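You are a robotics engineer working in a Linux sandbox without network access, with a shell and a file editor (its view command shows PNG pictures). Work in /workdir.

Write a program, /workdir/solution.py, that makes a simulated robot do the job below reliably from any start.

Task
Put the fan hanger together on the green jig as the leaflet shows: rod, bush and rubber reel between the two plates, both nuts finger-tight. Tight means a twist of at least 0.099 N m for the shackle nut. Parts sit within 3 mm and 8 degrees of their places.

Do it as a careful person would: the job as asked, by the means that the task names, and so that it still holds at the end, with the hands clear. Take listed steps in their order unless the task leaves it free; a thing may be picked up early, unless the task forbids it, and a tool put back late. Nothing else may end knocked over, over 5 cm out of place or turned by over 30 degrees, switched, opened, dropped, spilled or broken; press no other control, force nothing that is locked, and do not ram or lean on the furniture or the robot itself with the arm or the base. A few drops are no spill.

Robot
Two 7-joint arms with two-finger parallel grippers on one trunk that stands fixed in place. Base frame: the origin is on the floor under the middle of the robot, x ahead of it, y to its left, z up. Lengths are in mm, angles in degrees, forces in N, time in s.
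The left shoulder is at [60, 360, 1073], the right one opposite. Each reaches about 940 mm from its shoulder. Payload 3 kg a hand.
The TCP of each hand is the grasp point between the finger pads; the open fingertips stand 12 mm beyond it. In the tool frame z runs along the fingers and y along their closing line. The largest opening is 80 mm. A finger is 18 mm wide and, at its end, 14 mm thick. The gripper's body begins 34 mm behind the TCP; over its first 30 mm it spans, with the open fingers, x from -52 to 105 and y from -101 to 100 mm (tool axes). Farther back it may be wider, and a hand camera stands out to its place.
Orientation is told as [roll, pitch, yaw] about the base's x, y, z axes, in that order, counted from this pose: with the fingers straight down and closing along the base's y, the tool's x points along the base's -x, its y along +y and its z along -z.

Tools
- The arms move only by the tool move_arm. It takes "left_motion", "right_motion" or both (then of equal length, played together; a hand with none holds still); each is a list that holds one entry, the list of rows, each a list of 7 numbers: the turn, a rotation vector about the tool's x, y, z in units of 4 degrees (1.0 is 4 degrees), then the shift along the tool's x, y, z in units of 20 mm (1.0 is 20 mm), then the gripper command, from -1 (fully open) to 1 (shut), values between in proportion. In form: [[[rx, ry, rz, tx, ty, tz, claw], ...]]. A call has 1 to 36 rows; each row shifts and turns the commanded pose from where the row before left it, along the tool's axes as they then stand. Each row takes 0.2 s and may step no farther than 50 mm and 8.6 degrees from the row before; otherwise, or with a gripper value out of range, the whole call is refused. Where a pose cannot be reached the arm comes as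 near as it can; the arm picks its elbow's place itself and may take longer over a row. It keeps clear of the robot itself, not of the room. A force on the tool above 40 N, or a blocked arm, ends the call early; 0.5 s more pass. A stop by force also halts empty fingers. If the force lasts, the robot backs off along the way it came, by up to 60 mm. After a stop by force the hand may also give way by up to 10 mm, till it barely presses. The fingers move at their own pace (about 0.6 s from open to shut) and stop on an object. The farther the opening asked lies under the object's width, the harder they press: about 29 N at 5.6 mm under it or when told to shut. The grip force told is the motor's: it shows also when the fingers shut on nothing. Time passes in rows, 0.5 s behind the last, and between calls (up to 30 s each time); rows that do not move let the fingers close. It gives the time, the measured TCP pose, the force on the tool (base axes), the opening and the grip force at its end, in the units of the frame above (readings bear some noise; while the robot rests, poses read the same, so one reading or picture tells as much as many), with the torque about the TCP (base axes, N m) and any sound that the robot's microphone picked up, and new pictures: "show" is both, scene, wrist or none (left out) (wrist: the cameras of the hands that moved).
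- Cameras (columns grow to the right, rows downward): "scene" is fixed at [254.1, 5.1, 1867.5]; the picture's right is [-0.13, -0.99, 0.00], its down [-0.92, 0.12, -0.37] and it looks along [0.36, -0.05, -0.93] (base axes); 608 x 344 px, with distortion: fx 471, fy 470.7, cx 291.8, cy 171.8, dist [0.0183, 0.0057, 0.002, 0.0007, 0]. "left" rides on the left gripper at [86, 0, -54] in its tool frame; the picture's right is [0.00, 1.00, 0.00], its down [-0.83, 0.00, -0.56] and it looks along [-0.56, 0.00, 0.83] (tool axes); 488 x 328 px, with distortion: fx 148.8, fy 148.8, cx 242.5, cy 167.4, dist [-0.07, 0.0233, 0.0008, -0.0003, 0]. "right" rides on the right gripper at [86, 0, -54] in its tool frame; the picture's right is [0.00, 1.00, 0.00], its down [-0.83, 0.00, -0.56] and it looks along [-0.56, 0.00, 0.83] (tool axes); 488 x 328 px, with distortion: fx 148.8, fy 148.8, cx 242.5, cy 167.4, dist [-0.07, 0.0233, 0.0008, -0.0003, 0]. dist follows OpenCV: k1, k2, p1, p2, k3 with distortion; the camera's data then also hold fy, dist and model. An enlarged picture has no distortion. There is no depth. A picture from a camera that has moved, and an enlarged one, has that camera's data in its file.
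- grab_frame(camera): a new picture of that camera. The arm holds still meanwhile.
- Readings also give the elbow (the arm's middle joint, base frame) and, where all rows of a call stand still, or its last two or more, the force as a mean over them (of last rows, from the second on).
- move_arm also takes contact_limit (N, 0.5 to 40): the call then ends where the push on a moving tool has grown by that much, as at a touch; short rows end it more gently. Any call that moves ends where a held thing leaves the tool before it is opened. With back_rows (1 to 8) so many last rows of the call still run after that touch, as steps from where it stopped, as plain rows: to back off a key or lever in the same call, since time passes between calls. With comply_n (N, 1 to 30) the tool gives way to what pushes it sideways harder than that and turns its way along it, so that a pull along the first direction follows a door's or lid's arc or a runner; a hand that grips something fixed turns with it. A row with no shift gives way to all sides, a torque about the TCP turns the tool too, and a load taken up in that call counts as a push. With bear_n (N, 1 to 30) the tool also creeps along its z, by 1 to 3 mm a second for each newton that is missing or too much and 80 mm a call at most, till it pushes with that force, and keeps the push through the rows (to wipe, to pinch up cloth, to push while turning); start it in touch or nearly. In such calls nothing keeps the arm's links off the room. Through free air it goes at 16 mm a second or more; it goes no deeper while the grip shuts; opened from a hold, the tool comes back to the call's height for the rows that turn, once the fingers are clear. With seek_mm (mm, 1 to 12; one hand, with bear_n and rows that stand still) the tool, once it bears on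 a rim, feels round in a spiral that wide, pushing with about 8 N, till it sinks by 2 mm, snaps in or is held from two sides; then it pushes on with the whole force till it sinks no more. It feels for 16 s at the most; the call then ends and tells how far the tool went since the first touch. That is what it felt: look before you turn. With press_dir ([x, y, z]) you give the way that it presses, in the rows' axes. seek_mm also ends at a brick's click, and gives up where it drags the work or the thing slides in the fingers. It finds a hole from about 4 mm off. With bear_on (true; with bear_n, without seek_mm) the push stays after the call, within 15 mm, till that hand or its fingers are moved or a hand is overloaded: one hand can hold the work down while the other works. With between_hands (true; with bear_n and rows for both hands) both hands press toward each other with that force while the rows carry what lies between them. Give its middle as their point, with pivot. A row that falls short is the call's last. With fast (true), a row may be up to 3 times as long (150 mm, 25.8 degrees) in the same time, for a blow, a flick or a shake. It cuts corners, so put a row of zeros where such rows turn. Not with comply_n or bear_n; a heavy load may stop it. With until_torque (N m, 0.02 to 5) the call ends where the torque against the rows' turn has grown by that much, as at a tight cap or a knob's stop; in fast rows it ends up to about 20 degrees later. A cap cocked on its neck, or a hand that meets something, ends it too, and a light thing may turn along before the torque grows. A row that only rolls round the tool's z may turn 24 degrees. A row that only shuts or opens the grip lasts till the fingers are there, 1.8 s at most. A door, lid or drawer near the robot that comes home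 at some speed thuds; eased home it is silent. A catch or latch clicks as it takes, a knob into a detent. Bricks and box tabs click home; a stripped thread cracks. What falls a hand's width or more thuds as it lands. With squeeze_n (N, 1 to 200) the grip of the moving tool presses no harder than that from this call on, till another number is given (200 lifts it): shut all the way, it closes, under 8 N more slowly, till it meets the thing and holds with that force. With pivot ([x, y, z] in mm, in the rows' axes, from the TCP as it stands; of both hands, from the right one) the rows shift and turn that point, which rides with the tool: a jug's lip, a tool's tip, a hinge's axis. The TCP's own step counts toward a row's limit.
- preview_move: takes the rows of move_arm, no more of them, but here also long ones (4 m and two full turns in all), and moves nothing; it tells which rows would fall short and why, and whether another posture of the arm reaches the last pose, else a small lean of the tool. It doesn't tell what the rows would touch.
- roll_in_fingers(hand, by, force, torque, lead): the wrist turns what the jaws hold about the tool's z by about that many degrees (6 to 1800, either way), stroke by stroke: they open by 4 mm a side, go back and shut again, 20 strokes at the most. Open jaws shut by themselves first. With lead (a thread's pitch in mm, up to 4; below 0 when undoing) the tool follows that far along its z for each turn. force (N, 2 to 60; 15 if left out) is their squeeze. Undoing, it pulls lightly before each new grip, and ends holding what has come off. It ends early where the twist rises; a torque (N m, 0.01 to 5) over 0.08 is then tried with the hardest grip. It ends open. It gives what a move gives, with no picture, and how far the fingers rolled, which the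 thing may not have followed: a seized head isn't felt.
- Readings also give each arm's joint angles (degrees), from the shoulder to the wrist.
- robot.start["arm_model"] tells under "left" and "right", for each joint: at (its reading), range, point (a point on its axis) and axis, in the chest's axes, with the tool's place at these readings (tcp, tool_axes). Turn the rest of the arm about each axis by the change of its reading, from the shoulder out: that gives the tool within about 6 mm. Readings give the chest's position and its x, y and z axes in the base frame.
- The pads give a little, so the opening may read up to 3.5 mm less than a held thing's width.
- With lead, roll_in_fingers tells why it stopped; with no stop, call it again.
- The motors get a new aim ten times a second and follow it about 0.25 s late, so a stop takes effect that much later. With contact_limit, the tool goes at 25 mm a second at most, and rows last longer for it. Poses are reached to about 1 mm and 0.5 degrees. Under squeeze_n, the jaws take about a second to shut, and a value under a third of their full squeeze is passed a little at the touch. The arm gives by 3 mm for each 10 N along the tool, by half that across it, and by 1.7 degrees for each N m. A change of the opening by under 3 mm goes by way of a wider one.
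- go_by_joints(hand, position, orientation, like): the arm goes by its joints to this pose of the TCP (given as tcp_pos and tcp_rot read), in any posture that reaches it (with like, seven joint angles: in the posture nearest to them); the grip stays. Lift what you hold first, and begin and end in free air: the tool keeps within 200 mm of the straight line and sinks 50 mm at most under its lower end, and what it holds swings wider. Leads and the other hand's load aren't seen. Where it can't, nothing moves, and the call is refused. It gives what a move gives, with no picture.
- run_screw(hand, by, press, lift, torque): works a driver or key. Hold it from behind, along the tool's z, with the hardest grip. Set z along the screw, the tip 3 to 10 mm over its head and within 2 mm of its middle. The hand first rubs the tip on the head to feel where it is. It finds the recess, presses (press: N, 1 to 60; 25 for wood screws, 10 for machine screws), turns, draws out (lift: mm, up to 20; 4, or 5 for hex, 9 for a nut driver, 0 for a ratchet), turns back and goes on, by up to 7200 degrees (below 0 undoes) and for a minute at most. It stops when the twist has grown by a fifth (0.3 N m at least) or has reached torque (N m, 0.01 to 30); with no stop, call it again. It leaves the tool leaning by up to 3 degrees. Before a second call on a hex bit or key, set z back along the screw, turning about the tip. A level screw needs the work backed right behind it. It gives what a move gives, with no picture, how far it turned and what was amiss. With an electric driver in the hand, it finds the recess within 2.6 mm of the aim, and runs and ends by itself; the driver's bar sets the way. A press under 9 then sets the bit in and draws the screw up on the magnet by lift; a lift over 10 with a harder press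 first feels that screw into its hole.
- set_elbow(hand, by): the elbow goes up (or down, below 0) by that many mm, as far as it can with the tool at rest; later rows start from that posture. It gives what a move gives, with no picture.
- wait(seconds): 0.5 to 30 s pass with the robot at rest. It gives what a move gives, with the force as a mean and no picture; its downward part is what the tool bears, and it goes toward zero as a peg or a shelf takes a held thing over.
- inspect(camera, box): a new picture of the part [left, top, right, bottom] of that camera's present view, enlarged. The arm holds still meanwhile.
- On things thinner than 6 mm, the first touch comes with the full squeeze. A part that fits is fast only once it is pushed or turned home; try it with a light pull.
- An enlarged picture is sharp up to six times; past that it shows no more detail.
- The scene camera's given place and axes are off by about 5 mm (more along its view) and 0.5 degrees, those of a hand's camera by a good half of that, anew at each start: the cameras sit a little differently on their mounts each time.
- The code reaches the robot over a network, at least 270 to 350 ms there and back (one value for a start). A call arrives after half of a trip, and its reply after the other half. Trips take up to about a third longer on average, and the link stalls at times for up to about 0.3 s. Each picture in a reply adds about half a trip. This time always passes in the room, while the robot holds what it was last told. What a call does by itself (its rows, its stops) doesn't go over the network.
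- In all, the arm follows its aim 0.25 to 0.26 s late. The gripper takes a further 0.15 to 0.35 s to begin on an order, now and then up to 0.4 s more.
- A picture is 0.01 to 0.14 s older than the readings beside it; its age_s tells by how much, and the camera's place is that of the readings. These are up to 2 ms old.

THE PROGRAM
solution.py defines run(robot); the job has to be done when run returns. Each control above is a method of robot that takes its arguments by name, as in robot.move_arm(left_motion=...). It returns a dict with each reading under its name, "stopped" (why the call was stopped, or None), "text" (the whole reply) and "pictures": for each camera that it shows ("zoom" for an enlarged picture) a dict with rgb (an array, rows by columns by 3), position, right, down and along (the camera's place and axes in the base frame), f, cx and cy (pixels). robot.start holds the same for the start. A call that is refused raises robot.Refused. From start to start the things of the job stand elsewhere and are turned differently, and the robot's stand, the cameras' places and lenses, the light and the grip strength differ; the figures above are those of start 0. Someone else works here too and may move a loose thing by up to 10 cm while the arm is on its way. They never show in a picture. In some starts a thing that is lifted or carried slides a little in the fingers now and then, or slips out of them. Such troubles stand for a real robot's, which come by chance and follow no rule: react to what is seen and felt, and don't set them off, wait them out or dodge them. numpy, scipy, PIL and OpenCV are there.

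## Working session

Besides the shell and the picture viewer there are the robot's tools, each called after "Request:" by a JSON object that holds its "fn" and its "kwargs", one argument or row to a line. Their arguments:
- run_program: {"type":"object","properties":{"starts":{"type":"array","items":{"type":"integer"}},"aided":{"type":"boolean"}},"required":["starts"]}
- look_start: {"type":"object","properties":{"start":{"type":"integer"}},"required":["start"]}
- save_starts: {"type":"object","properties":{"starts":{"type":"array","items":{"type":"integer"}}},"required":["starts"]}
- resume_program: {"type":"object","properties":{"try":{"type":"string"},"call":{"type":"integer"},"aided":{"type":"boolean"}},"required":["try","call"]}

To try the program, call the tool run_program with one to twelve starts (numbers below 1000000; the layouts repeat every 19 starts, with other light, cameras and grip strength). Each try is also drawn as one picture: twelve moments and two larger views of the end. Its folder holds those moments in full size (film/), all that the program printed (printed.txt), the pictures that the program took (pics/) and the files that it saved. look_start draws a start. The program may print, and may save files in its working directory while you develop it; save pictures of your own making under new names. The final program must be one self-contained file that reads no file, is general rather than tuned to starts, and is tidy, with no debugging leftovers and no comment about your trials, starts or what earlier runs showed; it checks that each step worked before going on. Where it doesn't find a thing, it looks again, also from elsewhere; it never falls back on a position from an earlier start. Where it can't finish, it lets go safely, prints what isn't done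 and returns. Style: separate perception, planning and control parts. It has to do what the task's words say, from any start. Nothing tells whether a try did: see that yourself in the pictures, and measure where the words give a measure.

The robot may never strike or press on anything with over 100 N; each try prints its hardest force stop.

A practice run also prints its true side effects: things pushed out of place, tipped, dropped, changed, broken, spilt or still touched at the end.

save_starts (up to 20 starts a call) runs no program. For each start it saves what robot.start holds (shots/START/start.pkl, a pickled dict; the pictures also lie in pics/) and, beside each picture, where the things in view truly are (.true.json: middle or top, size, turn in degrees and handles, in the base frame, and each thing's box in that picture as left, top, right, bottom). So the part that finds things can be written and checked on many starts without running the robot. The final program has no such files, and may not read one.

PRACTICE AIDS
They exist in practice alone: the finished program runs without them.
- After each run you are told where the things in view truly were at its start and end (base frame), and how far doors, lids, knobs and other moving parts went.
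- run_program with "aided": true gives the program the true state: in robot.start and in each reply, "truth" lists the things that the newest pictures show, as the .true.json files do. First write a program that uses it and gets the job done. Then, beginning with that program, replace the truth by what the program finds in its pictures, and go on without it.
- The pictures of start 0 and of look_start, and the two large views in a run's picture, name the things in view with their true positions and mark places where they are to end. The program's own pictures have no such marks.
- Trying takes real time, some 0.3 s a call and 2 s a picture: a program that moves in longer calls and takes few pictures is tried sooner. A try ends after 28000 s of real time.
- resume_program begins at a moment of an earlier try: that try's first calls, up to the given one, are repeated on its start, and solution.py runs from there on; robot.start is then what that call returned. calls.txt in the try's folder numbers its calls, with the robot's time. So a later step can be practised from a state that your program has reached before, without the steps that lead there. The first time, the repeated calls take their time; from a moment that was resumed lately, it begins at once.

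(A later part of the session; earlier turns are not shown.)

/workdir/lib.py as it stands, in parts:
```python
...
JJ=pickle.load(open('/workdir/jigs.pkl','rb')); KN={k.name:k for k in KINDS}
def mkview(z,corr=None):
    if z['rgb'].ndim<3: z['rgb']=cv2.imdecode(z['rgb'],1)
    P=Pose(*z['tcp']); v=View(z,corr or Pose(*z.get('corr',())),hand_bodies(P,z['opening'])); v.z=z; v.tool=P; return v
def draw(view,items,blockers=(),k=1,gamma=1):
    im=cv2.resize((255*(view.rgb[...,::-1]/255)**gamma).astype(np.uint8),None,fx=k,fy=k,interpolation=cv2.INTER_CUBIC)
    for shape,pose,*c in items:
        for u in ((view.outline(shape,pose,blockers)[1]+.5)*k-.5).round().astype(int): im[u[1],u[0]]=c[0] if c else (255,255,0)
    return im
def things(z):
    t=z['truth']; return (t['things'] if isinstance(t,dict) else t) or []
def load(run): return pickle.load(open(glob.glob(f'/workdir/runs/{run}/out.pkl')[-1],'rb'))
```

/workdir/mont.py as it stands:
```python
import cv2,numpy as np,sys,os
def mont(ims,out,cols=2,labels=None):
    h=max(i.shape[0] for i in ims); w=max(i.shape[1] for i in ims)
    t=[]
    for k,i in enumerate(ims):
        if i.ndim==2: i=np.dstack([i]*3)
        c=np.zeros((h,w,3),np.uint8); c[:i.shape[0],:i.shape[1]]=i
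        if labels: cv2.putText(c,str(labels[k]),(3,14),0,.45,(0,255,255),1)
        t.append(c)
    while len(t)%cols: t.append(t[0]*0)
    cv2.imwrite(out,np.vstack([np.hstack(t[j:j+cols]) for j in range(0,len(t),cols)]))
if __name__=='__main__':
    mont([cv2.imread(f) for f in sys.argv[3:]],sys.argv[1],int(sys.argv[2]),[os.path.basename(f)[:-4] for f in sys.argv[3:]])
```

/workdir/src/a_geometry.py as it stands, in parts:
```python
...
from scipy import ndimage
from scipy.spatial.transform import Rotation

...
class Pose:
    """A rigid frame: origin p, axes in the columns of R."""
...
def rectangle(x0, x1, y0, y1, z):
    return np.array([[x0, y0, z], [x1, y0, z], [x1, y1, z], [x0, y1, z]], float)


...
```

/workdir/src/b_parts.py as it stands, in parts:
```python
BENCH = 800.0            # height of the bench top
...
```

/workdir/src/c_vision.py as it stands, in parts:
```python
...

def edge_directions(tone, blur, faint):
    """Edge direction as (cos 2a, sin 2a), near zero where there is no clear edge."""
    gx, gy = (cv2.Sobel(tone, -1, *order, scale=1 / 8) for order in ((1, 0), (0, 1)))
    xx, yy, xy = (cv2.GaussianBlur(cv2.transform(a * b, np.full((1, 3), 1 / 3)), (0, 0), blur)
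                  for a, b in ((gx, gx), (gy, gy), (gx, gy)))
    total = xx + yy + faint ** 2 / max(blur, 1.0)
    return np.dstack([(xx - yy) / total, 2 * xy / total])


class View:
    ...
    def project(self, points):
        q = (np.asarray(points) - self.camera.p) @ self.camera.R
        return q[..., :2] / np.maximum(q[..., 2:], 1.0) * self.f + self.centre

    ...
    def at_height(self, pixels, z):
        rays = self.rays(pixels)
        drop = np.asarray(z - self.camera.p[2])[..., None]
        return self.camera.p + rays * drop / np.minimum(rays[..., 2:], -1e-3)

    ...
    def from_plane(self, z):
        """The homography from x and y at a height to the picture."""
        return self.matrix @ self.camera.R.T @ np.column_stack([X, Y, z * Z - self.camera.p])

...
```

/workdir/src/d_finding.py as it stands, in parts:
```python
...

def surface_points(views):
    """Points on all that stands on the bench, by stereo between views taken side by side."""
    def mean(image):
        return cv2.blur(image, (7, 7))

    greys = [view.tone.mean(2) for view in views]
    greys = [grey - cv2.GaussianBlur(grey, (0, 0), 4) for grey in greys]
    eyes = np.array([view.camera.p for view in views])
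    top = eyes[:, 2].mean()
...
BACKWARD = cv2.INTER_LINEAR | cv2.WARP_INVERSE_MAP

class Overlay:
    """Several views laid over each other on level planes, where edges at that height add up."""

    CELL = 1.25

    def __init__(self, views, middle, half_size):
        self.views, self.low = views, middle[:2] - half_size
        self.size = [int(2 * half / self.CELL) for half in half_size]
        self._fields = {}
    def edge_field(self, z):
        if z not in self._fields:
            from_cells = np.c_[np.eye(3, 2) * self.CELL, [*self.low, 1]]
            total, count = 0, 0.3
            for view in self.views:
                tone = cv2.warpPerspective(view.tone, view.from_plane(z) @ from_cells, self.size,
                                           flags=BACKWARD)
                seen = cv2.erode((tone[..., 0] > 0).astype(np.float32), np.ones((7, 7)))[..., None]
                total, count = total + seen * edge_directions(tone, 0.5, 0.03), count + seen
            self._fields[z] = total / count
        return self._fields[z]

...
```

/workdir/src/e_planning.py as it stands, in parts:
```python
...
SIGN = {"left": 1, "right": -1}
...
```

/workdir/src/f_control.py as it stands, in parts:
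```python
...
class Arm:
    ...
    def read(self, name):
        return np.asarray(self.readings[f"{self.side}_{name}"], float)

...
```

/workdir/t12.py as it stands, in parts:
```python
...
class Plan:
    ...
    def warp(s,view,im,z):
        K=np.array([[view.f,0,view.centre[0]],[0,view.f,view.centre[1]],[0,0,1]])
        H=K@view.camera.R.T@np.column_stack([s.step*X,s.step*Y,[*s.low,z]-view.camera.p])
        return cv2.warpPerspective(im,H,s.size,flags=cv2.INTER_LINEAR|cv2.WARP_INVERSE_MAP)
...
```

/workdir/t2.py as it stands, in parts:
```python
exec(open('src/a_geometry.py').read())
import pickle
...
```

```bash
cd /workdir && cat dbg.py lib.py show.py mk.sh; ls runs runs/014_start9
```

```text
# ---------------- development wrapper (not part of the final program)
import pickle,time,traceback,functools
np.set_printoptions(precision=2,suppress=True,linewidth=200)
def S(p): return f"{p.p}{Rotation.from_matrix(p.R).as_euler('xyz',degrees=True).round(1)}".replace('  ',' ')
def ST(p): return f"{p.p.round(1)} yaw {tool_yaw(p):.0f} lean {np.degrees(np.arcsin(p.R[2,0])):.0f}"
class DBG: log=None; pics=[]; calls=0; t=0; truth=None; depth=0; fitter=None; notes=[]; t0=time.time()
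def L(*a):
    a=[" ".join(" ".join(map(str,a)).split(" ")).replace("[ ","[")]; a=[__import__("re").sub(r"(?<=\S) +"," ",a[0])]
    if DBG.log is None: DBG.log=open('log.txt','w')
    print(f'[{DBG.calls} {DBG.t:.0f}s p{len(DBG.pics)-1}]',*a,file=DBG.log,flush=True)
def TR(name,near=None):
    t=DBG.truth; t=(t['things'] if isinstance(t,dict) else t) or []
    t=[x for x in t if x['name'].endswith(name)]
    if near is not None and t: t=[min(t,key=lambda x:np.linalg.norm(x['centre']-near))]; return f"truth-est {(t[0]['centre']-near).round(1)} yaw {t[0]['yaw']} tilt {t[0]['tilt']}"
    return [(x['centre'],x['yaw'],x['tilt']) for x in t] or ''
class Spy:
    def __init__(s,r): s._r=r; s.start=r.start; s.Refused=r.Refused
    def __getattr__(s,n):
        f=getattr(s._r,n)
        def g(**k):
            try: o=f(**k)
            except Exception as e: L('REFUSED',n,e); raise
            DBG.calls+=1; DBG.t=o.get('time_s',DBG.t)
            if n in('inspect','grab_frame'):
                a=DBG.fitter.arms[k['camera']]; z=dict(list(o['pictures'].values())[0]); DBG.truth=o.get('truth')
                z['rgb']=cv2.imencode('.jpg',np.asarray(z['rgb'],np.uint8),[cv2.IMWRITE_JPEG_QUALITY,98,cv2.IMWRITE_JPEG_SAMPLING_FACTOR,cv2.IMWRITE_JPEG_SAMPLING_FACTOR_444])[1]
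                DBG.pics.append(dict(z,tag=n,hand=a.side,tcp=(a.tool.p,a.tool.R),opening=float(a.read('opening')),corr=(a.correction.p,a.correction.R),truth=DBG.truth,marks=[]))
            if n=='move_arm':
                h='left' if 'left_motion' in k else 'right'
                if o['stopped'] or 'until_torque' in k or 'contact_limit' in k: L('    mv',len(k[h+'_motion'][0]),o[h+'_tcp_pos'],o[h+'_tcp_rot'],'F',o[h+'_force'],o[h+'_ft_torque'],'o',o[h+'_opening'],(o['stopped'] or '').split('; the comm')[0].replace('the force on the tool changed by as much as was asked','TOUCH'))
                ex=[l for l in o['text'].split('\n') if l and not l.startswith(('left','right','chest','time_s','stopped'))]
                if ex: L('    TEXT',ex); DBG.notes.append(f'{DBG.calls}:{ex[0][:60]}')
            return o
        return g
def mark(kind,*poses):
    for p in poses:
        if p is not None: DBG.pics[-1]['marks'].append((kind.name,p.p,p.R))
def hook(owner,name,before=None,after=None):
    f=owner[name] if isinstance(owner,dict) else getattr(owner,name)
    @functools.wraps(f)
    def g(*a,**k):
        if before: before(*a,**k)
        t=time.process_time(); r=f(*a,**k); DBG.dt=time.process_time()-t
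        if after: after(r,*a,**k)
        return r
    owner.__setitem__(name,g) if isinstance(owner,dict) else setattr(owner,name,g)
G=globals()
def _loc(r,views,part,*a):
    mark(part.kind,part.pose,r)
    L('  locate',part.kind.name,*( (S(r),'moved',r.p-part.pose.p,match(views[-1],part.kind.shape,r),TR(part.kind.name,Part(part.kind,r).middle)) if r else ('NONE',S(part.pose),TR(part.kind.name))))
hook(G,'locate',after=_loc)
def _held(r,view,kind,tool,held,*a):
    mark(kind,tool@held,r and tool@r)
    if not r: return L('  held NONE',TR(kind.name,Part(kind,tool@held).middle))
    A=turn(Z,tool_yaw(tool)).T@tool.R
    L('  held',kind.name,'d',A@(r(kind.mouth)-held(kind.mouth)),A@turn_vector(r.R@held.R.T),match(view,kind.shape,tool@r),TR(kind.name,Part(kind,tool@r).middle))
hook(G,'locate_held',after=_held)
hook(G,'calibrate',after=lambda r,views,*a:L('calibrate',S(r[0]),S(r[1]),[match(v,JIG,r[1])[0].round(2).item() for v in views]))
hook(Scene,'add_parts',after=lambda r,s,*a:L(f'parts {DBG.dt:.0f}s',*[f'\n      {p.kind.name} {S(p.pose)}' for p in s.loose]))
def _sf(r,s,side,view,step,pose,fr,blockers=()):
    J=s.jig[side]; mark(step.kind,J@pose,r and J@r)
    L('  fitted',step.name,*((S(r),'d',r.p-pose.p,match(view,step.kind.shape,J@r,blockers=[*blockers,*s.bodies(side,step)]),TR(step.kind.name,Part(step.kind,J@r).middle)) if r else ('NONE',TR(step.kind.name))))
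hook(Scene,'see_fitted',after=_sf)
hook(Scene,'refit_jig',after=lambda r,s,side,*a:L('  jig',S(s.jig[side])))
hook(Planner,'transfer',after=lambda r,s,part,*a:L(f' plan {DBG.dt:.1f}s',part.kind.name,*((r.side,'direct' if r.direct else f'relay {r.targets[0].p}',f'cost {r.cost:.0f}',ST(r.tool)) if r else ('NONE',))))
hook(Planner,'strokes',after=lambda r,*a:L(' strokes',r))
hook(Fitter,'hover',after=lambda r,s,*a:L(' hover',ST(s.arm.tool),'o',s.arm.read('opening')))
hook(Fitter,'align',after=lambda r,s,t,*a:L('  align',s.arm.load.pose(s.arm.kind.mouth)-t(s.arm.kind.mouth)))
hook(Arm,'let_go',before=lambda s:L('  let go, mouth',s.load.pose(s.kind.mouth)))
hook(Fitter,'fit_part',before=lambda s,step:L('STEP',step.name))
hook(Fitter,'tighten',before=lambda s,step,*a:L('TIGHTEN',step.name))
hook(Fitter,'survey',before=lambda s:L('SURVEY'))
hook(Fitter,'look_around',before=lambda s,p:L('LOOK AROUND',p))
hook(Fitter,'__init__',after=lambda r,s,*a:setattr(DBG,'fitter',s))
Setback.__init__=lambda s,m:(Exception.__init__(s,m),L('SETBACK',m))[0]
_run=run
def run(robot):
    try: _run(Spy(robot))
    except Exception: L(traceback.format_exc()); print('CRASH',traceback.format_exc()[-400:])
    L('END',time.time()-DBG.t0,time.process_time())
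    if DBG.notes: print(DBG.notes[:6])
    pickle.dump(DBG.pics,open('out.pkl','wb'))
import pickle,glob,time,os,sys
for f in sorted(glob.glob('/workdir/src/*.py')): exec(compile(open(f).read(),f,'exec'))
from mont import mont
np.set_printoptions(precision=2,suppress=True,linewidth=170)
def S(p): return f"{p.p} {Rotation.from_matrix(p.R).as_euler('xyz',degrees=True)}"
def ST(p): return f"yaw {tool_yaw(p):.0f} lean {np.degrees(np.arcsin(p.R[2,0])):.0f}"
JJ=pickle.load(open('/workdir/jigs.pkl','rb')); KN={k.name:k for k in KINDS}
def mkview(z,corr=None):
    if z['rgb'].ndim<3: z['rgb']=cv2.imdecode(z['rgb'],1)
    P=Pose(*z['tcp']); v=View(z,corr or Pose(*z.get('corr',())),hand_bodies(P,z['opening'])); v.z=z; v.tool=P; return v
def draw(view,items,blockers=(),k=1,gamma=1):
    im=cv2.resize((255*(view.rgb[...,::-1]/255)**gamma).astype(np.uint8),None,fx=k,fy=k,interpolation=cv2.INTER_CUBIC)
    for shape,pose,*c in items:
        for u in ((view.outline(shape,pose,blockers)[1]+.5)*k-.5).round().astype(int): im[u[1],u[0]]=c[0] if c else (255,255,0)
    return im
def things(z):
    t=z['truth']; return (t['things'] if isinstance(t,dict) else t) or []
def load(run): return pickle.load(open(glob.glob(f'/workdir/runs/{run}/out.pkl')[-1],'rb'))
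from lib import *
o=load(sys.argv[1]); ims=[]; idx=[i for a in sys.argv[2:] if a!='raw' for i in (range(int(a.split(':')[0]),int(a.split(':')[1])+1) if ':' in a else [int(a)])]
for i in idx:
    v=mkview(o[i]); m=[] if 'raw' in sys.argv else o[i]['marks']
    ims.append(draw(v,[(KN[n].shape,Pose(p,R),(0,0,255) if j==0 else (255,255,0)) for j,(n,p,R) in enumerate(m)],gamma=.8))
mont(ims,'v/a.png',min(3,len(ims)),idx)
cat src/*.py $1 > solution.py; python3 -c "exec(open('solution.py').read())"
runs:
002_start0
003_start0
005_start11
006_start11
007_start0
008_start0
009_start0
010_start0
011_start0
012_start15
012_start3
012_start4
012_start5
012_start7
012_start9
013_start0
013_start10
013_start12
013_start15
013_start3
013_start4
013_start5
013_start7
014_start0
014_start2
014_start7
014_start9

runs/014_start9:
calls.txt
film
film.png
log.txt
out.pkl
pics
printed.txt
solution.py
```

```bash
cd /workdir && for s in 0 2 7 9; do echo == $s; grep "STEP\|SETBACK\|TIGHTEN\|strokes" runs/014_start$s/log.txt | sed 's/  */ /g' | cut -c1-110 | head -44; done
```

```text
== 0
[48 110s p25] STEP outer bolt
[76 192s p32] STEP inner bolt
[106 240s p40] STEP lower plate
[114 259s p42] SETBACK the fingers met something beside the plate
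[121 271s p45] STEP lower plate
[146 318s p52] STEP bush
[156 344s p54] SETBACK the bush is not in the fingers
[157 346s p54] SETBACK stopped in row 1 (left hand): the held thing left the tool; the commanded pose is now t
[157 346s p54] STEP bush
[201 441s p77] SETBACK the left arm fell short
[202 442s p77] SETBACK the bush cannot be put down as it is held
[202 442s p77] STEP bush
[318 639s p114] SETBACK the bush does not go into its place
[320 648s p114] SETBACK the right arm fell short
[320 648s p114] STEP bush
[351 692s p134] SETBACK no bush is to be seen within reach
[351 692s p134] STEP bush
[382 746s p154] SETBACK no bush is to be seen within reach
[382 746s p154] STEP bush
[413 802s p174] SETBACK no bush is to be seen within reach
[413 802s p174] STEP bush
[444 856s p194] SETBACK no bush is to be seen within reach
[444 856s p194] STEP bush
[475 909s p214] SETBACK no bush is to be seen within reach
[475 909s p214] STEP bush
[506 965s p234] SETBACK no bush is to be seen within reach
== 2
[47 106s p25] STEP outer bolt
[74 180s p32] STEP inner bolt
[98 235s p39] STEP lower plate
[125 293s p46] STEP bush
[152 353s p53] STEP reel
[177 406s p60] SETBACK the reel is not seen in its place
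[186 430s p63] STEP reel
[217 472s p83] SETBACK no reel is to be seen within reach
[217 472s p83] STEP reel
[248 531s p103] SETBACK no reel is to be seen within reach
[248 531s p103] STEP reel
[279 584s p123] SETBACK no reel is to be seen within reach
[279 584s p123] STEP reel
[310 637s p143] SETBACK no reel is to be seen within reach
[310 637s p143] STEP reel
[341 691s p163] SETBACK no reel is to be seen within reach
[341 691s p163] STEP reel
[372 744s p183] SETBACK no reel is to be seen within reach
[372 744s p183] STEP reel
[403 798s p203] SETBACK no reel is to be seen within reach
[403 798s p203] STEP reel
[434 854s p223] SETBACK no reel is to be seen within reach
== 7
[44 98s p25] STEP outer bolt
[63 175s p29] SETBACK the bolt is not where it was seen
[71 194s p32] STEP outer bolt
[96 238s p39] STEP inner bolt
[115 289s p43] SETBACK the bolt is not where it was seen
[122 302s p46] STEP inner bolt
[140 352s p50] SETBACK the bolt is not where it was seen
[147 364s p53] STEP inner bolt
[189 459s p63] STEP lower plate
[212 519s p70] STEP bush
[252 592s p79] STEP reel
[293 666s p88] STEP rod
[318 727s p95] STEP upper plate
[325 748s p97] SETBACK the fingers met something beside the plate
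[332 762s p100] STEP upper plate
[359 818s p107] STEP outer nut
[382 863s p114] SETBACK the outer nut is not seen in its place
[390 881s p117] STEP outer nut
[476 999s p134] SETBACK the outer nut does not go into its place
[482 1016s p134] STEP outer nut
[562 1122s p151] SETBACK the outer nut does not go into its place
[568 1139s p151] STEP outer nut
[656 1255s p168] SETBACK the outer nut does not go into its place
[662 1270s p168] STEP outer nut
[749 1386s p185] SETBACK the outer nut does not go into its place
[755 1403s p185] STEP outer nut
[844 1520s p202] SETBACK the outer nut does not go into its place
[850 1537s p202] STEP outer nut
[941 1657s p219] SETBACK the outer nut does not go into its place
[947 1673s p219] STEP outer nut
[968 1703s p226] TIGHTEN outer nut
[968 1703s p226] strokes ('left', 0, np.float64(28.789455919967878), np.float64(-101.21054408003212))
[1091 1889s p248] STEP inner nut
[1122 1933s p268] SETBACK no nut is to be seen within reach
[1122 1933s p268] STEP inner nut
[1176 2041s p295] TIGHTEN inner nut
[1176 2041s p295] strokes []
[1176 2041s p295] SETBACK no hand has room to turn the inner nut
[1176 2041s p295] TIGHTEN inner nut
[1176 2041s p295] strokes []
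[1176 2041s p295] SETBACK no hand has room to turn the inner nut
[1176 2041s p295] TIGHTEN inner nut
[1176 2041s p295] strokes []
[1176 2041s p295] SETBACK no hand has room to turn the inner nut
== 9
[47 99s p25] STEP outer bolt
[79 183s p33] STEP inner bolt
[113 249s p41] STEP lower plate
[142 304s p48] STEP bush
[155 349s p51] SETBACK the bush is not in the fingers
[156 350s p51] SETBACK stopped in row 1 (right hand): the held thing left the tool; the commanded pose is now 
[156 350s p51] STEP bush
[279 545s p88] SETBACK the bush does not go into its place
[285 562s p88] STEP bush
[322 624s p97] STEP reel
[349 678s p104] STEP rod
[375 737s p111] STEP upper plate
[383 757s p113] SETBACK the fingers met something beside the plate
[390 771s p116] STEP upper plate
[397 787s p118] SETBACK the fingers met something beside the plate
[404 800s p121] STEP upper plate
[411 815s p123] SETBACK the fingers met something beside the plate
[418 827s p126] STEP upper plate
[443 872s p133] STEP outer nut
[469 919s p140] TIGHTEN outer nut
[469 919s p140] strokes ('left', -5, np.float64(21.84695345053906), np.float64(-73.15304654946094))
[694 1308s p179] STEP inner nut
[716 1345s p186] TIGHTEN inner nut
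[716 1345s p186] strokes []
[716 1345s p186] SETBACK no hand has room to turn the inner nut
[716 1345s p186] TIGHTEN inner nut
[716 1345s p186] strokes []
[716 1345s p186] SETBACK no hand has room to turn the inner nut
[716 1345s p186] TIGHTEN inner nut
[716 1345s p186] strokes []
[716 1345s p186] SETBACK no hand has room to turn the inner nut
[716 1345s p186] TIGHTEN inner nut
[716 1345s p186] strokes []
[716 1345s p186] SETBACK no hand has room to turn the inner nut
[716 1345s p186] TIGHTEN inner nut
[716 1345s p186] strokes []
[716 1345s p186] SETBACK no hand has room to turn the inner nut
[716 1345s p186] TIGHTEN inner nut
[716 1345s p186] strokes []
[716 1345s p186] SETBACK no hand has room to turn the inner nut
[716 1345s p186] TIGHTEN inner nut
[716 1345s p186] strokes []
[716 1345s p186] SETBACK no hand has room to turn the inner nut
[716 1345s p186] TIGHTEN inner nut
```

```bash
cd /workdir && cat t13.py | head -60; cat mont.py
```

```text
from lib import *
def plane_map(view,z,k=1.):
    K=np.array([[view.f,0,view.centre[0]],[0,view.f,view.centre[1]],[0,0,1]])
    return np.diag([k,k,1])@K@view.camera.R.T@np.column_stack([X,Y,z*Z-view.camera.p])
def surface_points(views,win=7,thr=.7):
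    grey=[cv2.pyrDown(v.tone.mean(2)) for v in views]
    grey=[g-cv2.GaussianBlur(g,(0,0),4) for g in grey]
    pix=np.dstack(np.meshgrid(*[2.*np.arange(n) for n in grey[0].shape[::-1]]))
    mean=lambda a:cv2.blur(a,(win,win))
    top=np.mean([v.camera.p[2] for v in views]); levels=top-1/np.linspace(1/(top-785),1/100,110); Hs=[]
    for i,v in enumerate(views):
        others=sorted(range(len(views)),key=lambda j:np.linalg.norm(views[j].camera.p-v.camera.p))[1:4]
        a=grey[i]; ma=mean(a); va=mean(a*a)-ma*ma; sc=[]
        for z in levels:
            back=np.linalg.inv(plane_map(v,z,.5)); c=[]
            for j in others:
                b=cv2.warpPerspective(grey[j],plane_map(views[j],z,.5)@back,a.shape[::-1],flags=cv2.INTER_LINEAR|cv2.WARP_INVERSE_MAP)
                mb=mean(b); c.append(2*(mean(a*b)-ma*mb)/(va+mean(b*b)-mb*mb+1e-4))
            sc.append((c[0]+c[1]+c[2]-np.minimum(np.minimum(c[0],c[1]),c[2]))/2)
        sc=np.array(sc); Hs.append(np.where(sc.max(0)>thr,levels[sc.argmax(0)],np.nan).astype(np.float32))
    out=[]
    for v,h in zip(views,Hs):
        p=v.at_height(pix,np.nan_to_num(h)); n=0
        for w,g in zip(views,Hs):
            n=n+(abs(cv2.remap(g,(w.project(p)/2).astype(np.float32),None,cv2.INTER_NEAREST)-h)<4)
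        out.append(p[n>=3])
    return np.vstack(out),Hs
cal=pickle.load(open('cal13.pkl','rb')); ims=[]
for s in map(int,sys.argv[1:]):
    o=pickle.load(open(f'runs/013_start{s}/out.pkl','rb'))
    vs=[mkview(z,Pose(*cal[s,z['hand']])) for z in o if z['tag']=='wide']
    t=time.time(); P,Hs=surface_points(vs,7,.55); print(time.time()-t,len(P))
    c,n=np.unique((P//6).astype(int),axis=0,return_counts=True); P=(c[n>=3]+.5)*6
    im=np.zeros((560,1200,3),np.uint8)
    for p in P[np.argsort(P[:,2])]:
        col=cv2.applyColorMap(np.uint8([[np.clip((p[2]-790)*1.4,0,255)]]),cv2.COLORMAP_TURBO)[0,0].tolist()
        u=int(600-(p[1]-JJ[s][1])),int(320-(p[0]-JJ[s][0])); cv2.rectangle(im,(u[0]-3,u[1]-3),(u[0]+2,u[1]+2),col,-1)
    cv2.circle(im,(600+213,320-205),86,(255,255,255)); cv2.circle(im,(600+68,320-165),14,(255,255,255))
    ims.append(cv2.resize(im,None,fx=.65,fy=.65,interpolation=cv2.INTER_AREA))
mont(ims,'v/a.png',2,sys.argv[1:])
import cv2,numpy as np,sys,os
def mont(ims,out,cols=2,labels=None):
    h=max(i.shape[0] for i in ims); w=max(i.shape[1] for i in ims)
    t=[]
    for k,i in enumerate(ims):
        if i.ndim==2: i=np.dstack([i]*3)
        c=np.zeros((h,w,3),np.uint8); c[:i.shape[0],:i.shape[1]]=i
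        if labels: cv2.putText(c,str(labels[k]),(3,14),0,.45,(0,255,255),1)
        t.append(c)
    while len(t)%cols: t.append(t[0]*0)
    cv2.imwrite(out,np.vstack([np.hstack(t[j:j+cols]) for j in range(0,len(t),cols)]))
if __name__=='__main__':
    mont([cv2.imread(f) for f in sys.argv[3:]],sys.argv[1],int(sys.argv[2]),[os.path.basename(f)[:-4] for f in sys.argv[3:]])
```

```bash
cd /workdir && cat > t16.py <<'E'
from lib import *
def hmap(P,s,k=.65):
    im=np.zeros((560,1200,3),np.uint8)
    for p in P[np.argsort(P[:,2])]:
        col=cv2.applyColorMap(np.uint8([[np.clip((p[2]-790)*1.4,0,255)]]),cv2.COLORMAP_TURBO)[0,0].tolist()
        u=int(600-(p[1]-JJ[s%19][1])),int(320-(p[0]-JJ[s%19][0])); cv2.rectangle(im,(u[0]-3,u[1]-3),(u[0]+2,u[1]+2),col,-1)
    cv2.circle(im,(600+213,320-205),86,(255,255,255)); cv2.circle(im,(600+68,320-165),14,(255,255,255))
    return cv2.resize(im,None,fx=k,fy=k,interpolation=cv2.INTER_AREA)
if __name__=='__main__':
  ims=[]
  for s in map(int,sys.argv[1:]):
    o=load(f'014_start{s}')[:40]
    corr={z['hand']:Pose(*z['corr']) for z in load(f'014_start{s}')}
    P=[];Q=[]
    for h in SIGN:
        idx=[i for i,z in enumerate(o[:26]) if z['hand']==h and z['tag']=='grab_frame']
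        P.append(surface_points([mkview(o[i],corr[h]) for i in idx]))
    ims.append(hmap(np.vstack(P),s))
  mont(ims,'v/a.png',2,sys.argv[1:])
E
python3 t16.py 0 2 7 9
```

```text
(no output)
```

View /workdir/v/a.png

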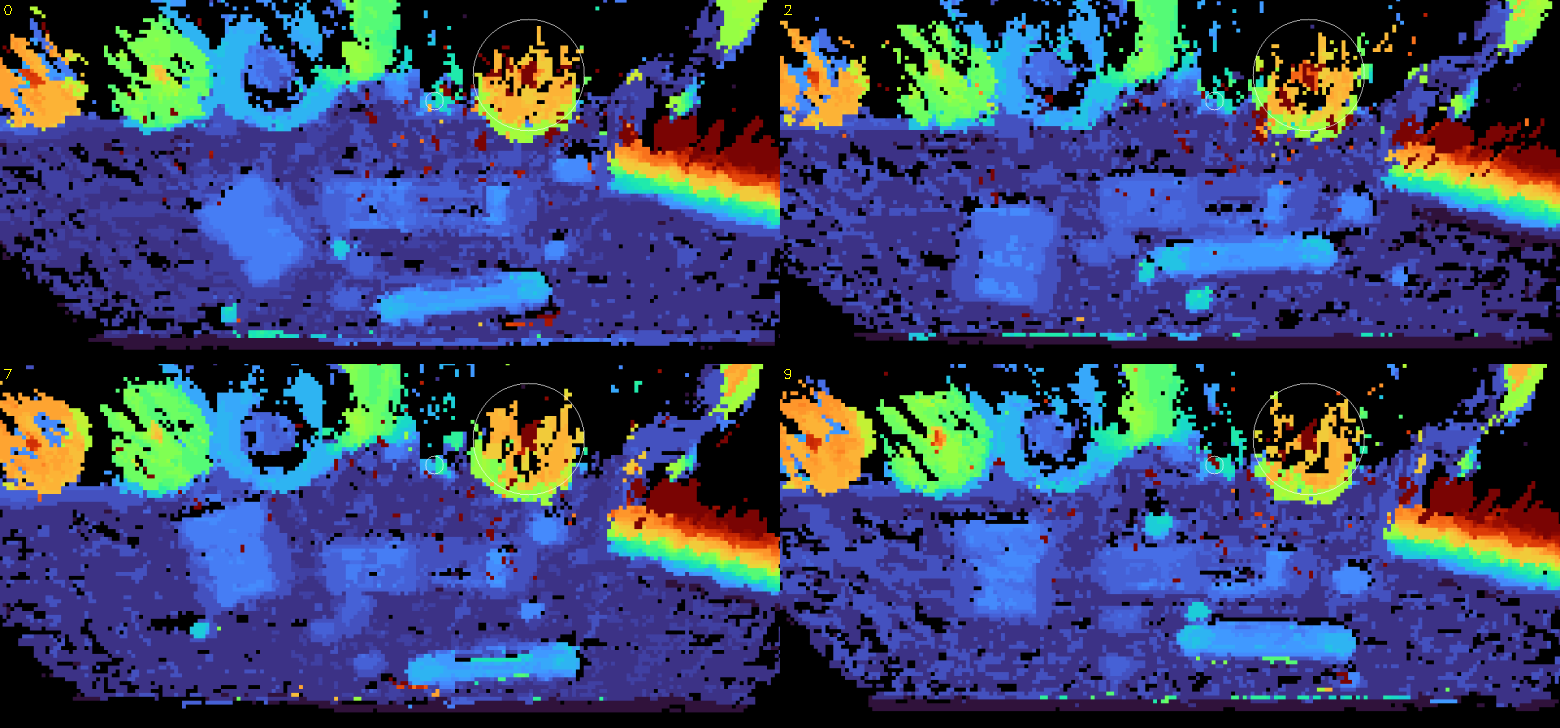

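```bash
cd /workdir && python3 - <<'E'
import re
p='src/d_finding.py'; s=open(p).read()
a=s.index("def surface_points(views):"); b=s.index("class Overlay:")
new='''def stereo_heights(views):
    """For each of some views taken side by side, the height of what its pixels show."""
    def mean(image):
        return cv2.blur(image, (7, 7))

    greys = [view.tone.mean(2) for view in views]
    greys = [grey - cv2.GaussianBlur(grey, (0, 0), 4) for grey in greys]
    eyes = np.array([view.camera.p for view in views])
    top = eyes[:, 2].mean()
    levels = top - 1 / np.linspace(1 / (top - BENCH + 15), 1 / 90, 130)
    for view, grey in zip(views, greys):
        neighbours = np.argsort(np.linalg.norm(eyes - view.camera.p, axis=1))[1:4]
        level = mean(grey)
        spread = mean(grey * grey) - level * level + 1e-4
        best, height = np.full_like(grey, 0.55), np.full_like(grey, np.nan)
        for z in levels:
            to_plane, likeness = np.linalg.inv(view.from_plane(z)), []
            for k in neighbours:
                other = warp(greys[k], views[k].from_plane(z) @ to_plane, grey.shape[::-1])
                other_level = mean(other)
                likeness.append(2 * (mean(grey * other) - level * other_level)
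                                / (spread + mean(other * other) - other_level * other_level))
            best_two = (sum(likeness) - np.min(likeness, axis=0)) / 2
            height[best_two > best] = z
            best = np.maximum(best, best_two)
        yield height


def surface_points(views):
    """Points on the bench and on all that stands there, where the views agree on them."""
    heights, agreed = list(stereo_heights(views)), []
    for view, height in zip(views, heights):
        pixels = np.dstack(np.meshgrid(*map(np.arange, view.size)))
        points = view.at_height(pixels, np.nan_to_num(height))
        gaps = np.array([height - cv2.remap(other_height, other.project(points).astype(np.float32),
                                            None, cv2.INTER_NEAREST, borderValue=np.nan)
                         for other, other_height in zip(views, heights)])
        agreed.append(points[((abs(gaps) < 4).sum(0) >= 3) & ~(gaps > 25).any(0)])
    cube = np.array([6, 6, 4])
    cubes, counts = np.unique(np.vstack(agreed) // cube, axis=0, return_counts=True)
    points = (cubes[counts >= 3] + 0.5) * cube
    return points[KDTree(points).query_ball_point(points, 22, return_length=True) >= 18]


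'''
s=s[:a]+new+s[b:]
s=s.replace('''cv2.warpPerspective(view.tone, view.from_plane(z) @ from_cells, self.size,
                                           flags=BACKWARD)''','warp(view.tone, view.from_plane(z) @ from_cells, self.size)')
open(p,'w').write(s)
p='src/c_vision.py'; s=open(p).read()
s=s.replace('''def edge_directions(''','''def warp(image, to_image, size):
    return cv2.warpPerspective(image, to_image, size, flags=cv2.INTER_LINEAR | cv2.WARP_INVERSE_MAP)


def edge_directions(''',1)
open(p,'w').write(s)
p='src/a_geometry.py'; s=open(p).read()
s=s.replace("from scipy.spatial.transform","from scipy.spatial import KDTree\nfrom scipy.spatial.transform",1)
open(p,'w').write(s)
E
python3 t16.py 0 2 7 9
```

```text
(no output)
```

View /workdir/v/a.png

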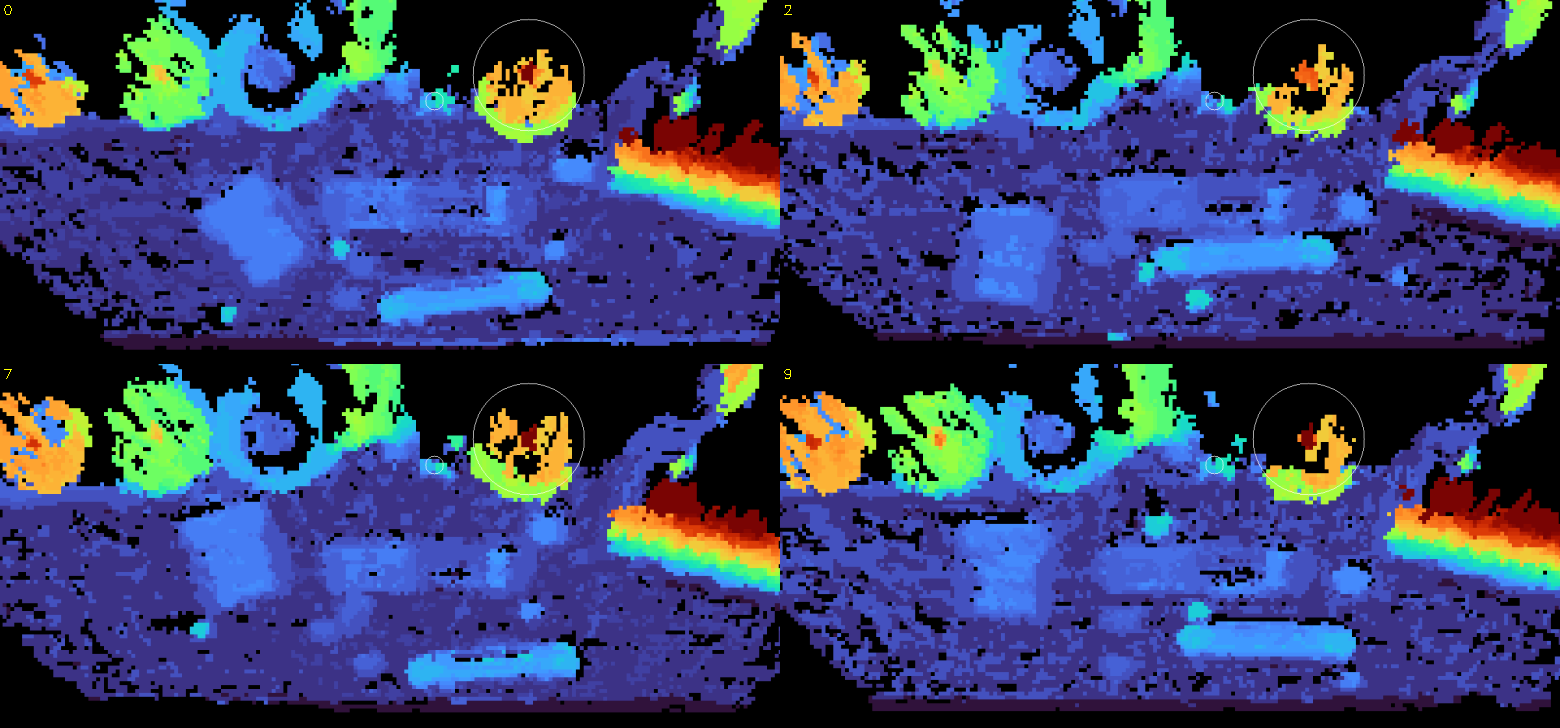

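```bash
cd /workdir && cat > lg.sh <<'E'
# lg.sh run from to
awk -v a=$2 -v b=$3 '/^\[/{n=substr($1,2)+0} n>=a&&n<=b' runs/$1/log.txt | sed 's/  */ /g; s/the force on the tool changed by as much as was asked/TOUCH/; s/stopped in row/r/; s/ (left hand)//; s/ (right hand)//; s/\.0\([],]\)/\1/g' | cut -c1-${4:-190}
E
sh lg.sh 014_start0 106 128; echo; sh lg.sh 014_start9 375 426 | grep -v "^ [a-z]* \["
```

```text
[106 240s p40] fitted inner bolt [0.28 0.02 7.14][-0. -0.1 60.3] d [ 0.28 0.02 -0.26] [0.77] truth-est [-0.3 0.2 0.7] yaw -150.0 tilt 0
[106 240s p40] STEP lower plate
[106 240s p40] plan 0.4s plate left direct cost 199 [698.4 350.7 824. ] yaw -52 lean 30
[109 251s p41] locate plate [697.1 352.25 815.35][ -0. 0. 128.2] moved [-0.04 -0.04 0.2 ] [0.94] truth-est [-0.1 -0.2 0.2] yaw -52.0 tilt 0
[109 251s p41] plan 0.4s plate left direct cost 196 [698.3 350.7 824.2] yaw -52 lean 30
[111 256s p41] mv 8 [697.1, 351, 840] [0.3, 30.3, -51.8] F [0, 1.2, 0] [0, -0.01, 0] o 30.9 
[112 256s p42] locate plate [697.07 352.32 815.46][ -0. 0. 128.2] moved [-0.03 0.08 0.11] [0.87] truth-est [-0.1 -0.3 0. ] yaw -52.0 tilt 0
[114 259s p42] mv 5 [698.6, 350.5, 830.7] [0.3, 29.9, -51.3] F [-0.4, 0.9, -0.3] [-0.02, 0.01, 0] o 30.9 r 5: TOUCH
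[114 259s p42] SETBACK the fingers met something beside the plate
[114 259s p42] LOOK AROUND [698.6 350.5 830.7]
[121 271s p45] parts 1s 
 rod [599.77 35.52 824.14][-0. 0. 97.6] 
 plate [661.85 324.47 815.09][ -0. 0. 128.2] 
 reel [ 798.01 -133.04 800.1 ][-0. 0. 0.3] 
 nut [599.59 214.26 799.44][-0. -0. 50.7] 
 nut [649.61 192.66 798.71][-0. -0. 5.5] 
 bush [ 674.86 -104.13 799.56][-0. -0. 11.8] 
 plate [697.38 352.24 814.37][ -0. 0. 128.1]
[121 271s p45] STEP lower plate
[121 271s p45] plan 0.4s plate left direct cost 169 [661.8 324.5 821.6] yaw -52 lean 0
[123 278s p46] locate plate [661.84 324.27 815.51][ -0. 0. 128.2] moved [-0.01 -0.2 0.43] [0.85] truth-est [ 0.2 -0.3 -0. ] yaw -52.0 tilt 0
[123 278s p46] plan 0.5s plate left direct cost 167 [661.8 324.3 822. ] yaw -52 lean 0
[125 283s p46] mv 8 [661.1, 324.5, 837.2] [-0.2, 0.2, -51.7] F [0.2, -0.4, 0.4] [0.01, 0, 0.01] o 31.1 
[126 283s p47] locate plate [661.77 324.33 815.71][ -0. 0. 128.2] moved [-0.07 0.07 0.19] [0.89] truth-est [ 0.2 -0.3 -0.2] yaw -52.0 tilt 0
[128 287s p47] mv 5 [662.1, 323.8, 822.4] [0.2, -0.1, -51.7] F [-0.4, 0.1, -0.5] [0.05, -0.03, 0.01] o 31.1 

[375 737s p111] fitted rod [101.76 0.09 26.48][-0.1 -0.3 -0. ] d [-0.32 -0.19 0.28] [0.95] truth-est [-0.1 -0. 0.5] yaw -90.0 tilt 0
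[375 737s p111] STEP upper plate
[375 737s p111] plan 0.3s plate left direct cost 107 [640.8 249.2 824.5] yaw -94 lean 45
[378 749s p112] locate plate [641.05 252.21 815.98][-0. 0. 85.8] moved [0.05 0.18 0.35] [0.93] truth-est [-0. -0.2 -0.5] yaw -94.0 tilt 0
[378 749s p112] plan 0.3s plate left direct cost 103 [640.8 249.4 824.8] yaw -94 lean 45
[380 754s p112] mv 8 [640.8, 249.6, 840] [0.3, 45.2, -94] F [0.3, -0.6, 0.2] [0, 0.06, -0.02] o 31.3 
[381 754s p113] locate plate [640.93 252.21 815.76][-0. 0. 85.8] moved [-0.11 -0. -0.22] [0.96] truth-est [ 0.1 -0.2 -0.3] yaw -94.0 tilt 0
[383 757s p113] mv 5 [641.2, 248.8, 831] [-0.2, 44.9, -94.4] F [-0.7, 0, 0.9] [-0.02, 0, 0.01] o 31.3 r 5: TOUCH
[383 757s p113] SETBACK the fingers met something beside the plate
[383 757s p113] LOOK AROUND [641.2 248.8 831. ]
[390 771s p116] parts 1s 
[390 771s p116] STEP upper plate
[390 771s p116] plan 0.4s plate left relay [604. 160. 800.] cost 141 [641.2 251.9 821.4] yaw -94 lean 0
[392 778s p117] locate plate [640.73 251.86 815.42][-0. 0. 85.9] moved [-0.46 -0.05 0.49] [0.87] truth-est [0.3 0.1 0.1] yaw -94.0 tilt 0
[392 778s p117] plan 0.3s plate left relay [604. 160. 800.] cost 137 [640.7 251.9 821.9] yaw -94 lean 0
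[394 783s p117] mv 8 [639, 252, 837.3] [-0.1, -0.2, -94.3] F [0.2, 0.1, -0.8] [0.01, -0.04, 0.01] o 31.2 
[395 783s p118] locate plate [640.66 252. 815.62][-0. 0. 85.9] moved [-0.08 0.14 0.2 ] [0.87] truth-est [ 0.3 0. -0.1] yaw -94.0 tilt 0
[397 787s p118] mv 6 [641.2, 250.7, 828.2] [0.2, 0.2, -94] F [0.4, 0.7, 0.7] [-0.01, -0.03, 0.02] o 31.2 r 5: TOUCH
[397 787s p118] SETBACK the fingers met something beside the plate
[397 787s p118] LOOK AROUND [641.2 250.7 828.2]
[404 800s p121] parts 1s 
[404 800s p121] STEP upper plate
[404 800s p121] plan 0.4s plate left relay [604. 160. 800.] cost 143 [641. 252. 821.5] yaw 86 lean 0
[406 806s p122] locate plate [640.85 252.3 815.58][ 0. 0. -94.1] moved [-0.19 0.27 0.55] [0.91] truth-est [ 0.1 -0.3 -0.1] yaw -94.0 tilt 0
[406 806s p122] plan 0.3s plate left relay [604. 160. 800.] cost 139 [640.9 252.3 822.1] yaw 86 lean 0
[408 811s p122] mv 8 [640.6, 250.9, 837.6] [-0.1, -0.3, 86.2] F [-0.7, -0.1, 0.1] [-0.03, 0, -0.03] o 30.7 
[409 811s p123] locate plate [640.75 252.23 815.63][ 0. 0. -94.1] moved [-0.1 -0.07 0.05] [0.89] truth-est [ 0.2 -0.2 -0.1] yaw -94.0 tilt 0
[411 815s p123] mv 5 [641.7, 251.9, 828] [-0.1, 0.2, 85.8] F [-1.1, -0.3, -0.4] [0.01, 0, 0.01] o 30.7 r 5: TOUCH
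[411 815s p123] SETBACK the fingers met something beside the plate
[411 815s p123] LOOK AROUND [641.7 251.9 828. ]
[418 827s p126] parts 1s 
[418 827s p126] STEP upper plate
[418 827s p126] plan 0.4s plate left direct cost 146 [641.2 249.2 824. ] yaw -94 lean 45
[420 835s p127] locate plate [641.14 252.33 815.68][-0. 0. 85.9] moved [-0.23 0.35 0.52] [0.94] truth-est [-0.1 -0.3 -0.2] yaw -94.0 tilt 0
[420 835s p127] plan 0.3s plate left direct cost 144 [640.9 249.5 824.5] yaw -94 lean 45
[422 840s p127] mv 8 [641.7, 250.6, 839.5] [-0.3, 44.9, -94.4] F [0.1, -0.1, -0.1] [0, -0.04, 0] o 30.6 
[423 840s p128] locate plate [641.24 252.27 815.84][-0. 0. 85.9] moved [ 0.1 -0.06 0.16] [0.97] truth-est [-0.2 -0.3 -0.3] yaw -94.0 tilt 0
[425 844s p128] mv 5 [639.1, 247.9, 825.6] [-0.2, 44.9, -94.3] F [0.5, -0.9, 0.4] [0, 0.03, 0.01] o 30.6 
```

```bash
cd /workdir && python3 - <<'E'
from lib import *
a=load('014_start9'); b=load('014_start0')
ims=[draw(mkview(z),[],gamma=.8) for z in (a[117],a[122],a[42],b[41],b[46],a[119])]
mont(ims,'v/a.png',3)
print([ (t['name'],t['centre'],t.get('size'),t['yaw']) for t in things(a[117]) if 'plate' in t['name'] or 'board' in t['name']])
print([ (t['name'],t['centre'],t.get('size'),t['yaw']) for t in things(b[41]) if 'plate' in t['name'] or 'board' in t['name']])
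E
```

```text
[('shackle plate', [641.0, 252.0, 817.0], [78.0, 26.0, 3.0], -94.0), ('shackle plate', [641.0, 24.0, 814.0], [78.0, 26.0, 3.0], -90.0), ('wooden parts board', [639.0, 252.0, 808.0], [110.0, 131.0, 16.0], -94.0)]
[('shackle plate', [697.0, 352.0, 817.0], [78.0, 26.0, 3.0], -52.0), ('shackle plate', [662.0, 324.0, 817.0], [78.0, 26.0, 3.0], -52.0), ('wooden parts board', [696.0, 351.0, 808.0], [110.0, 131.0, 16.0], -52.0)]
```

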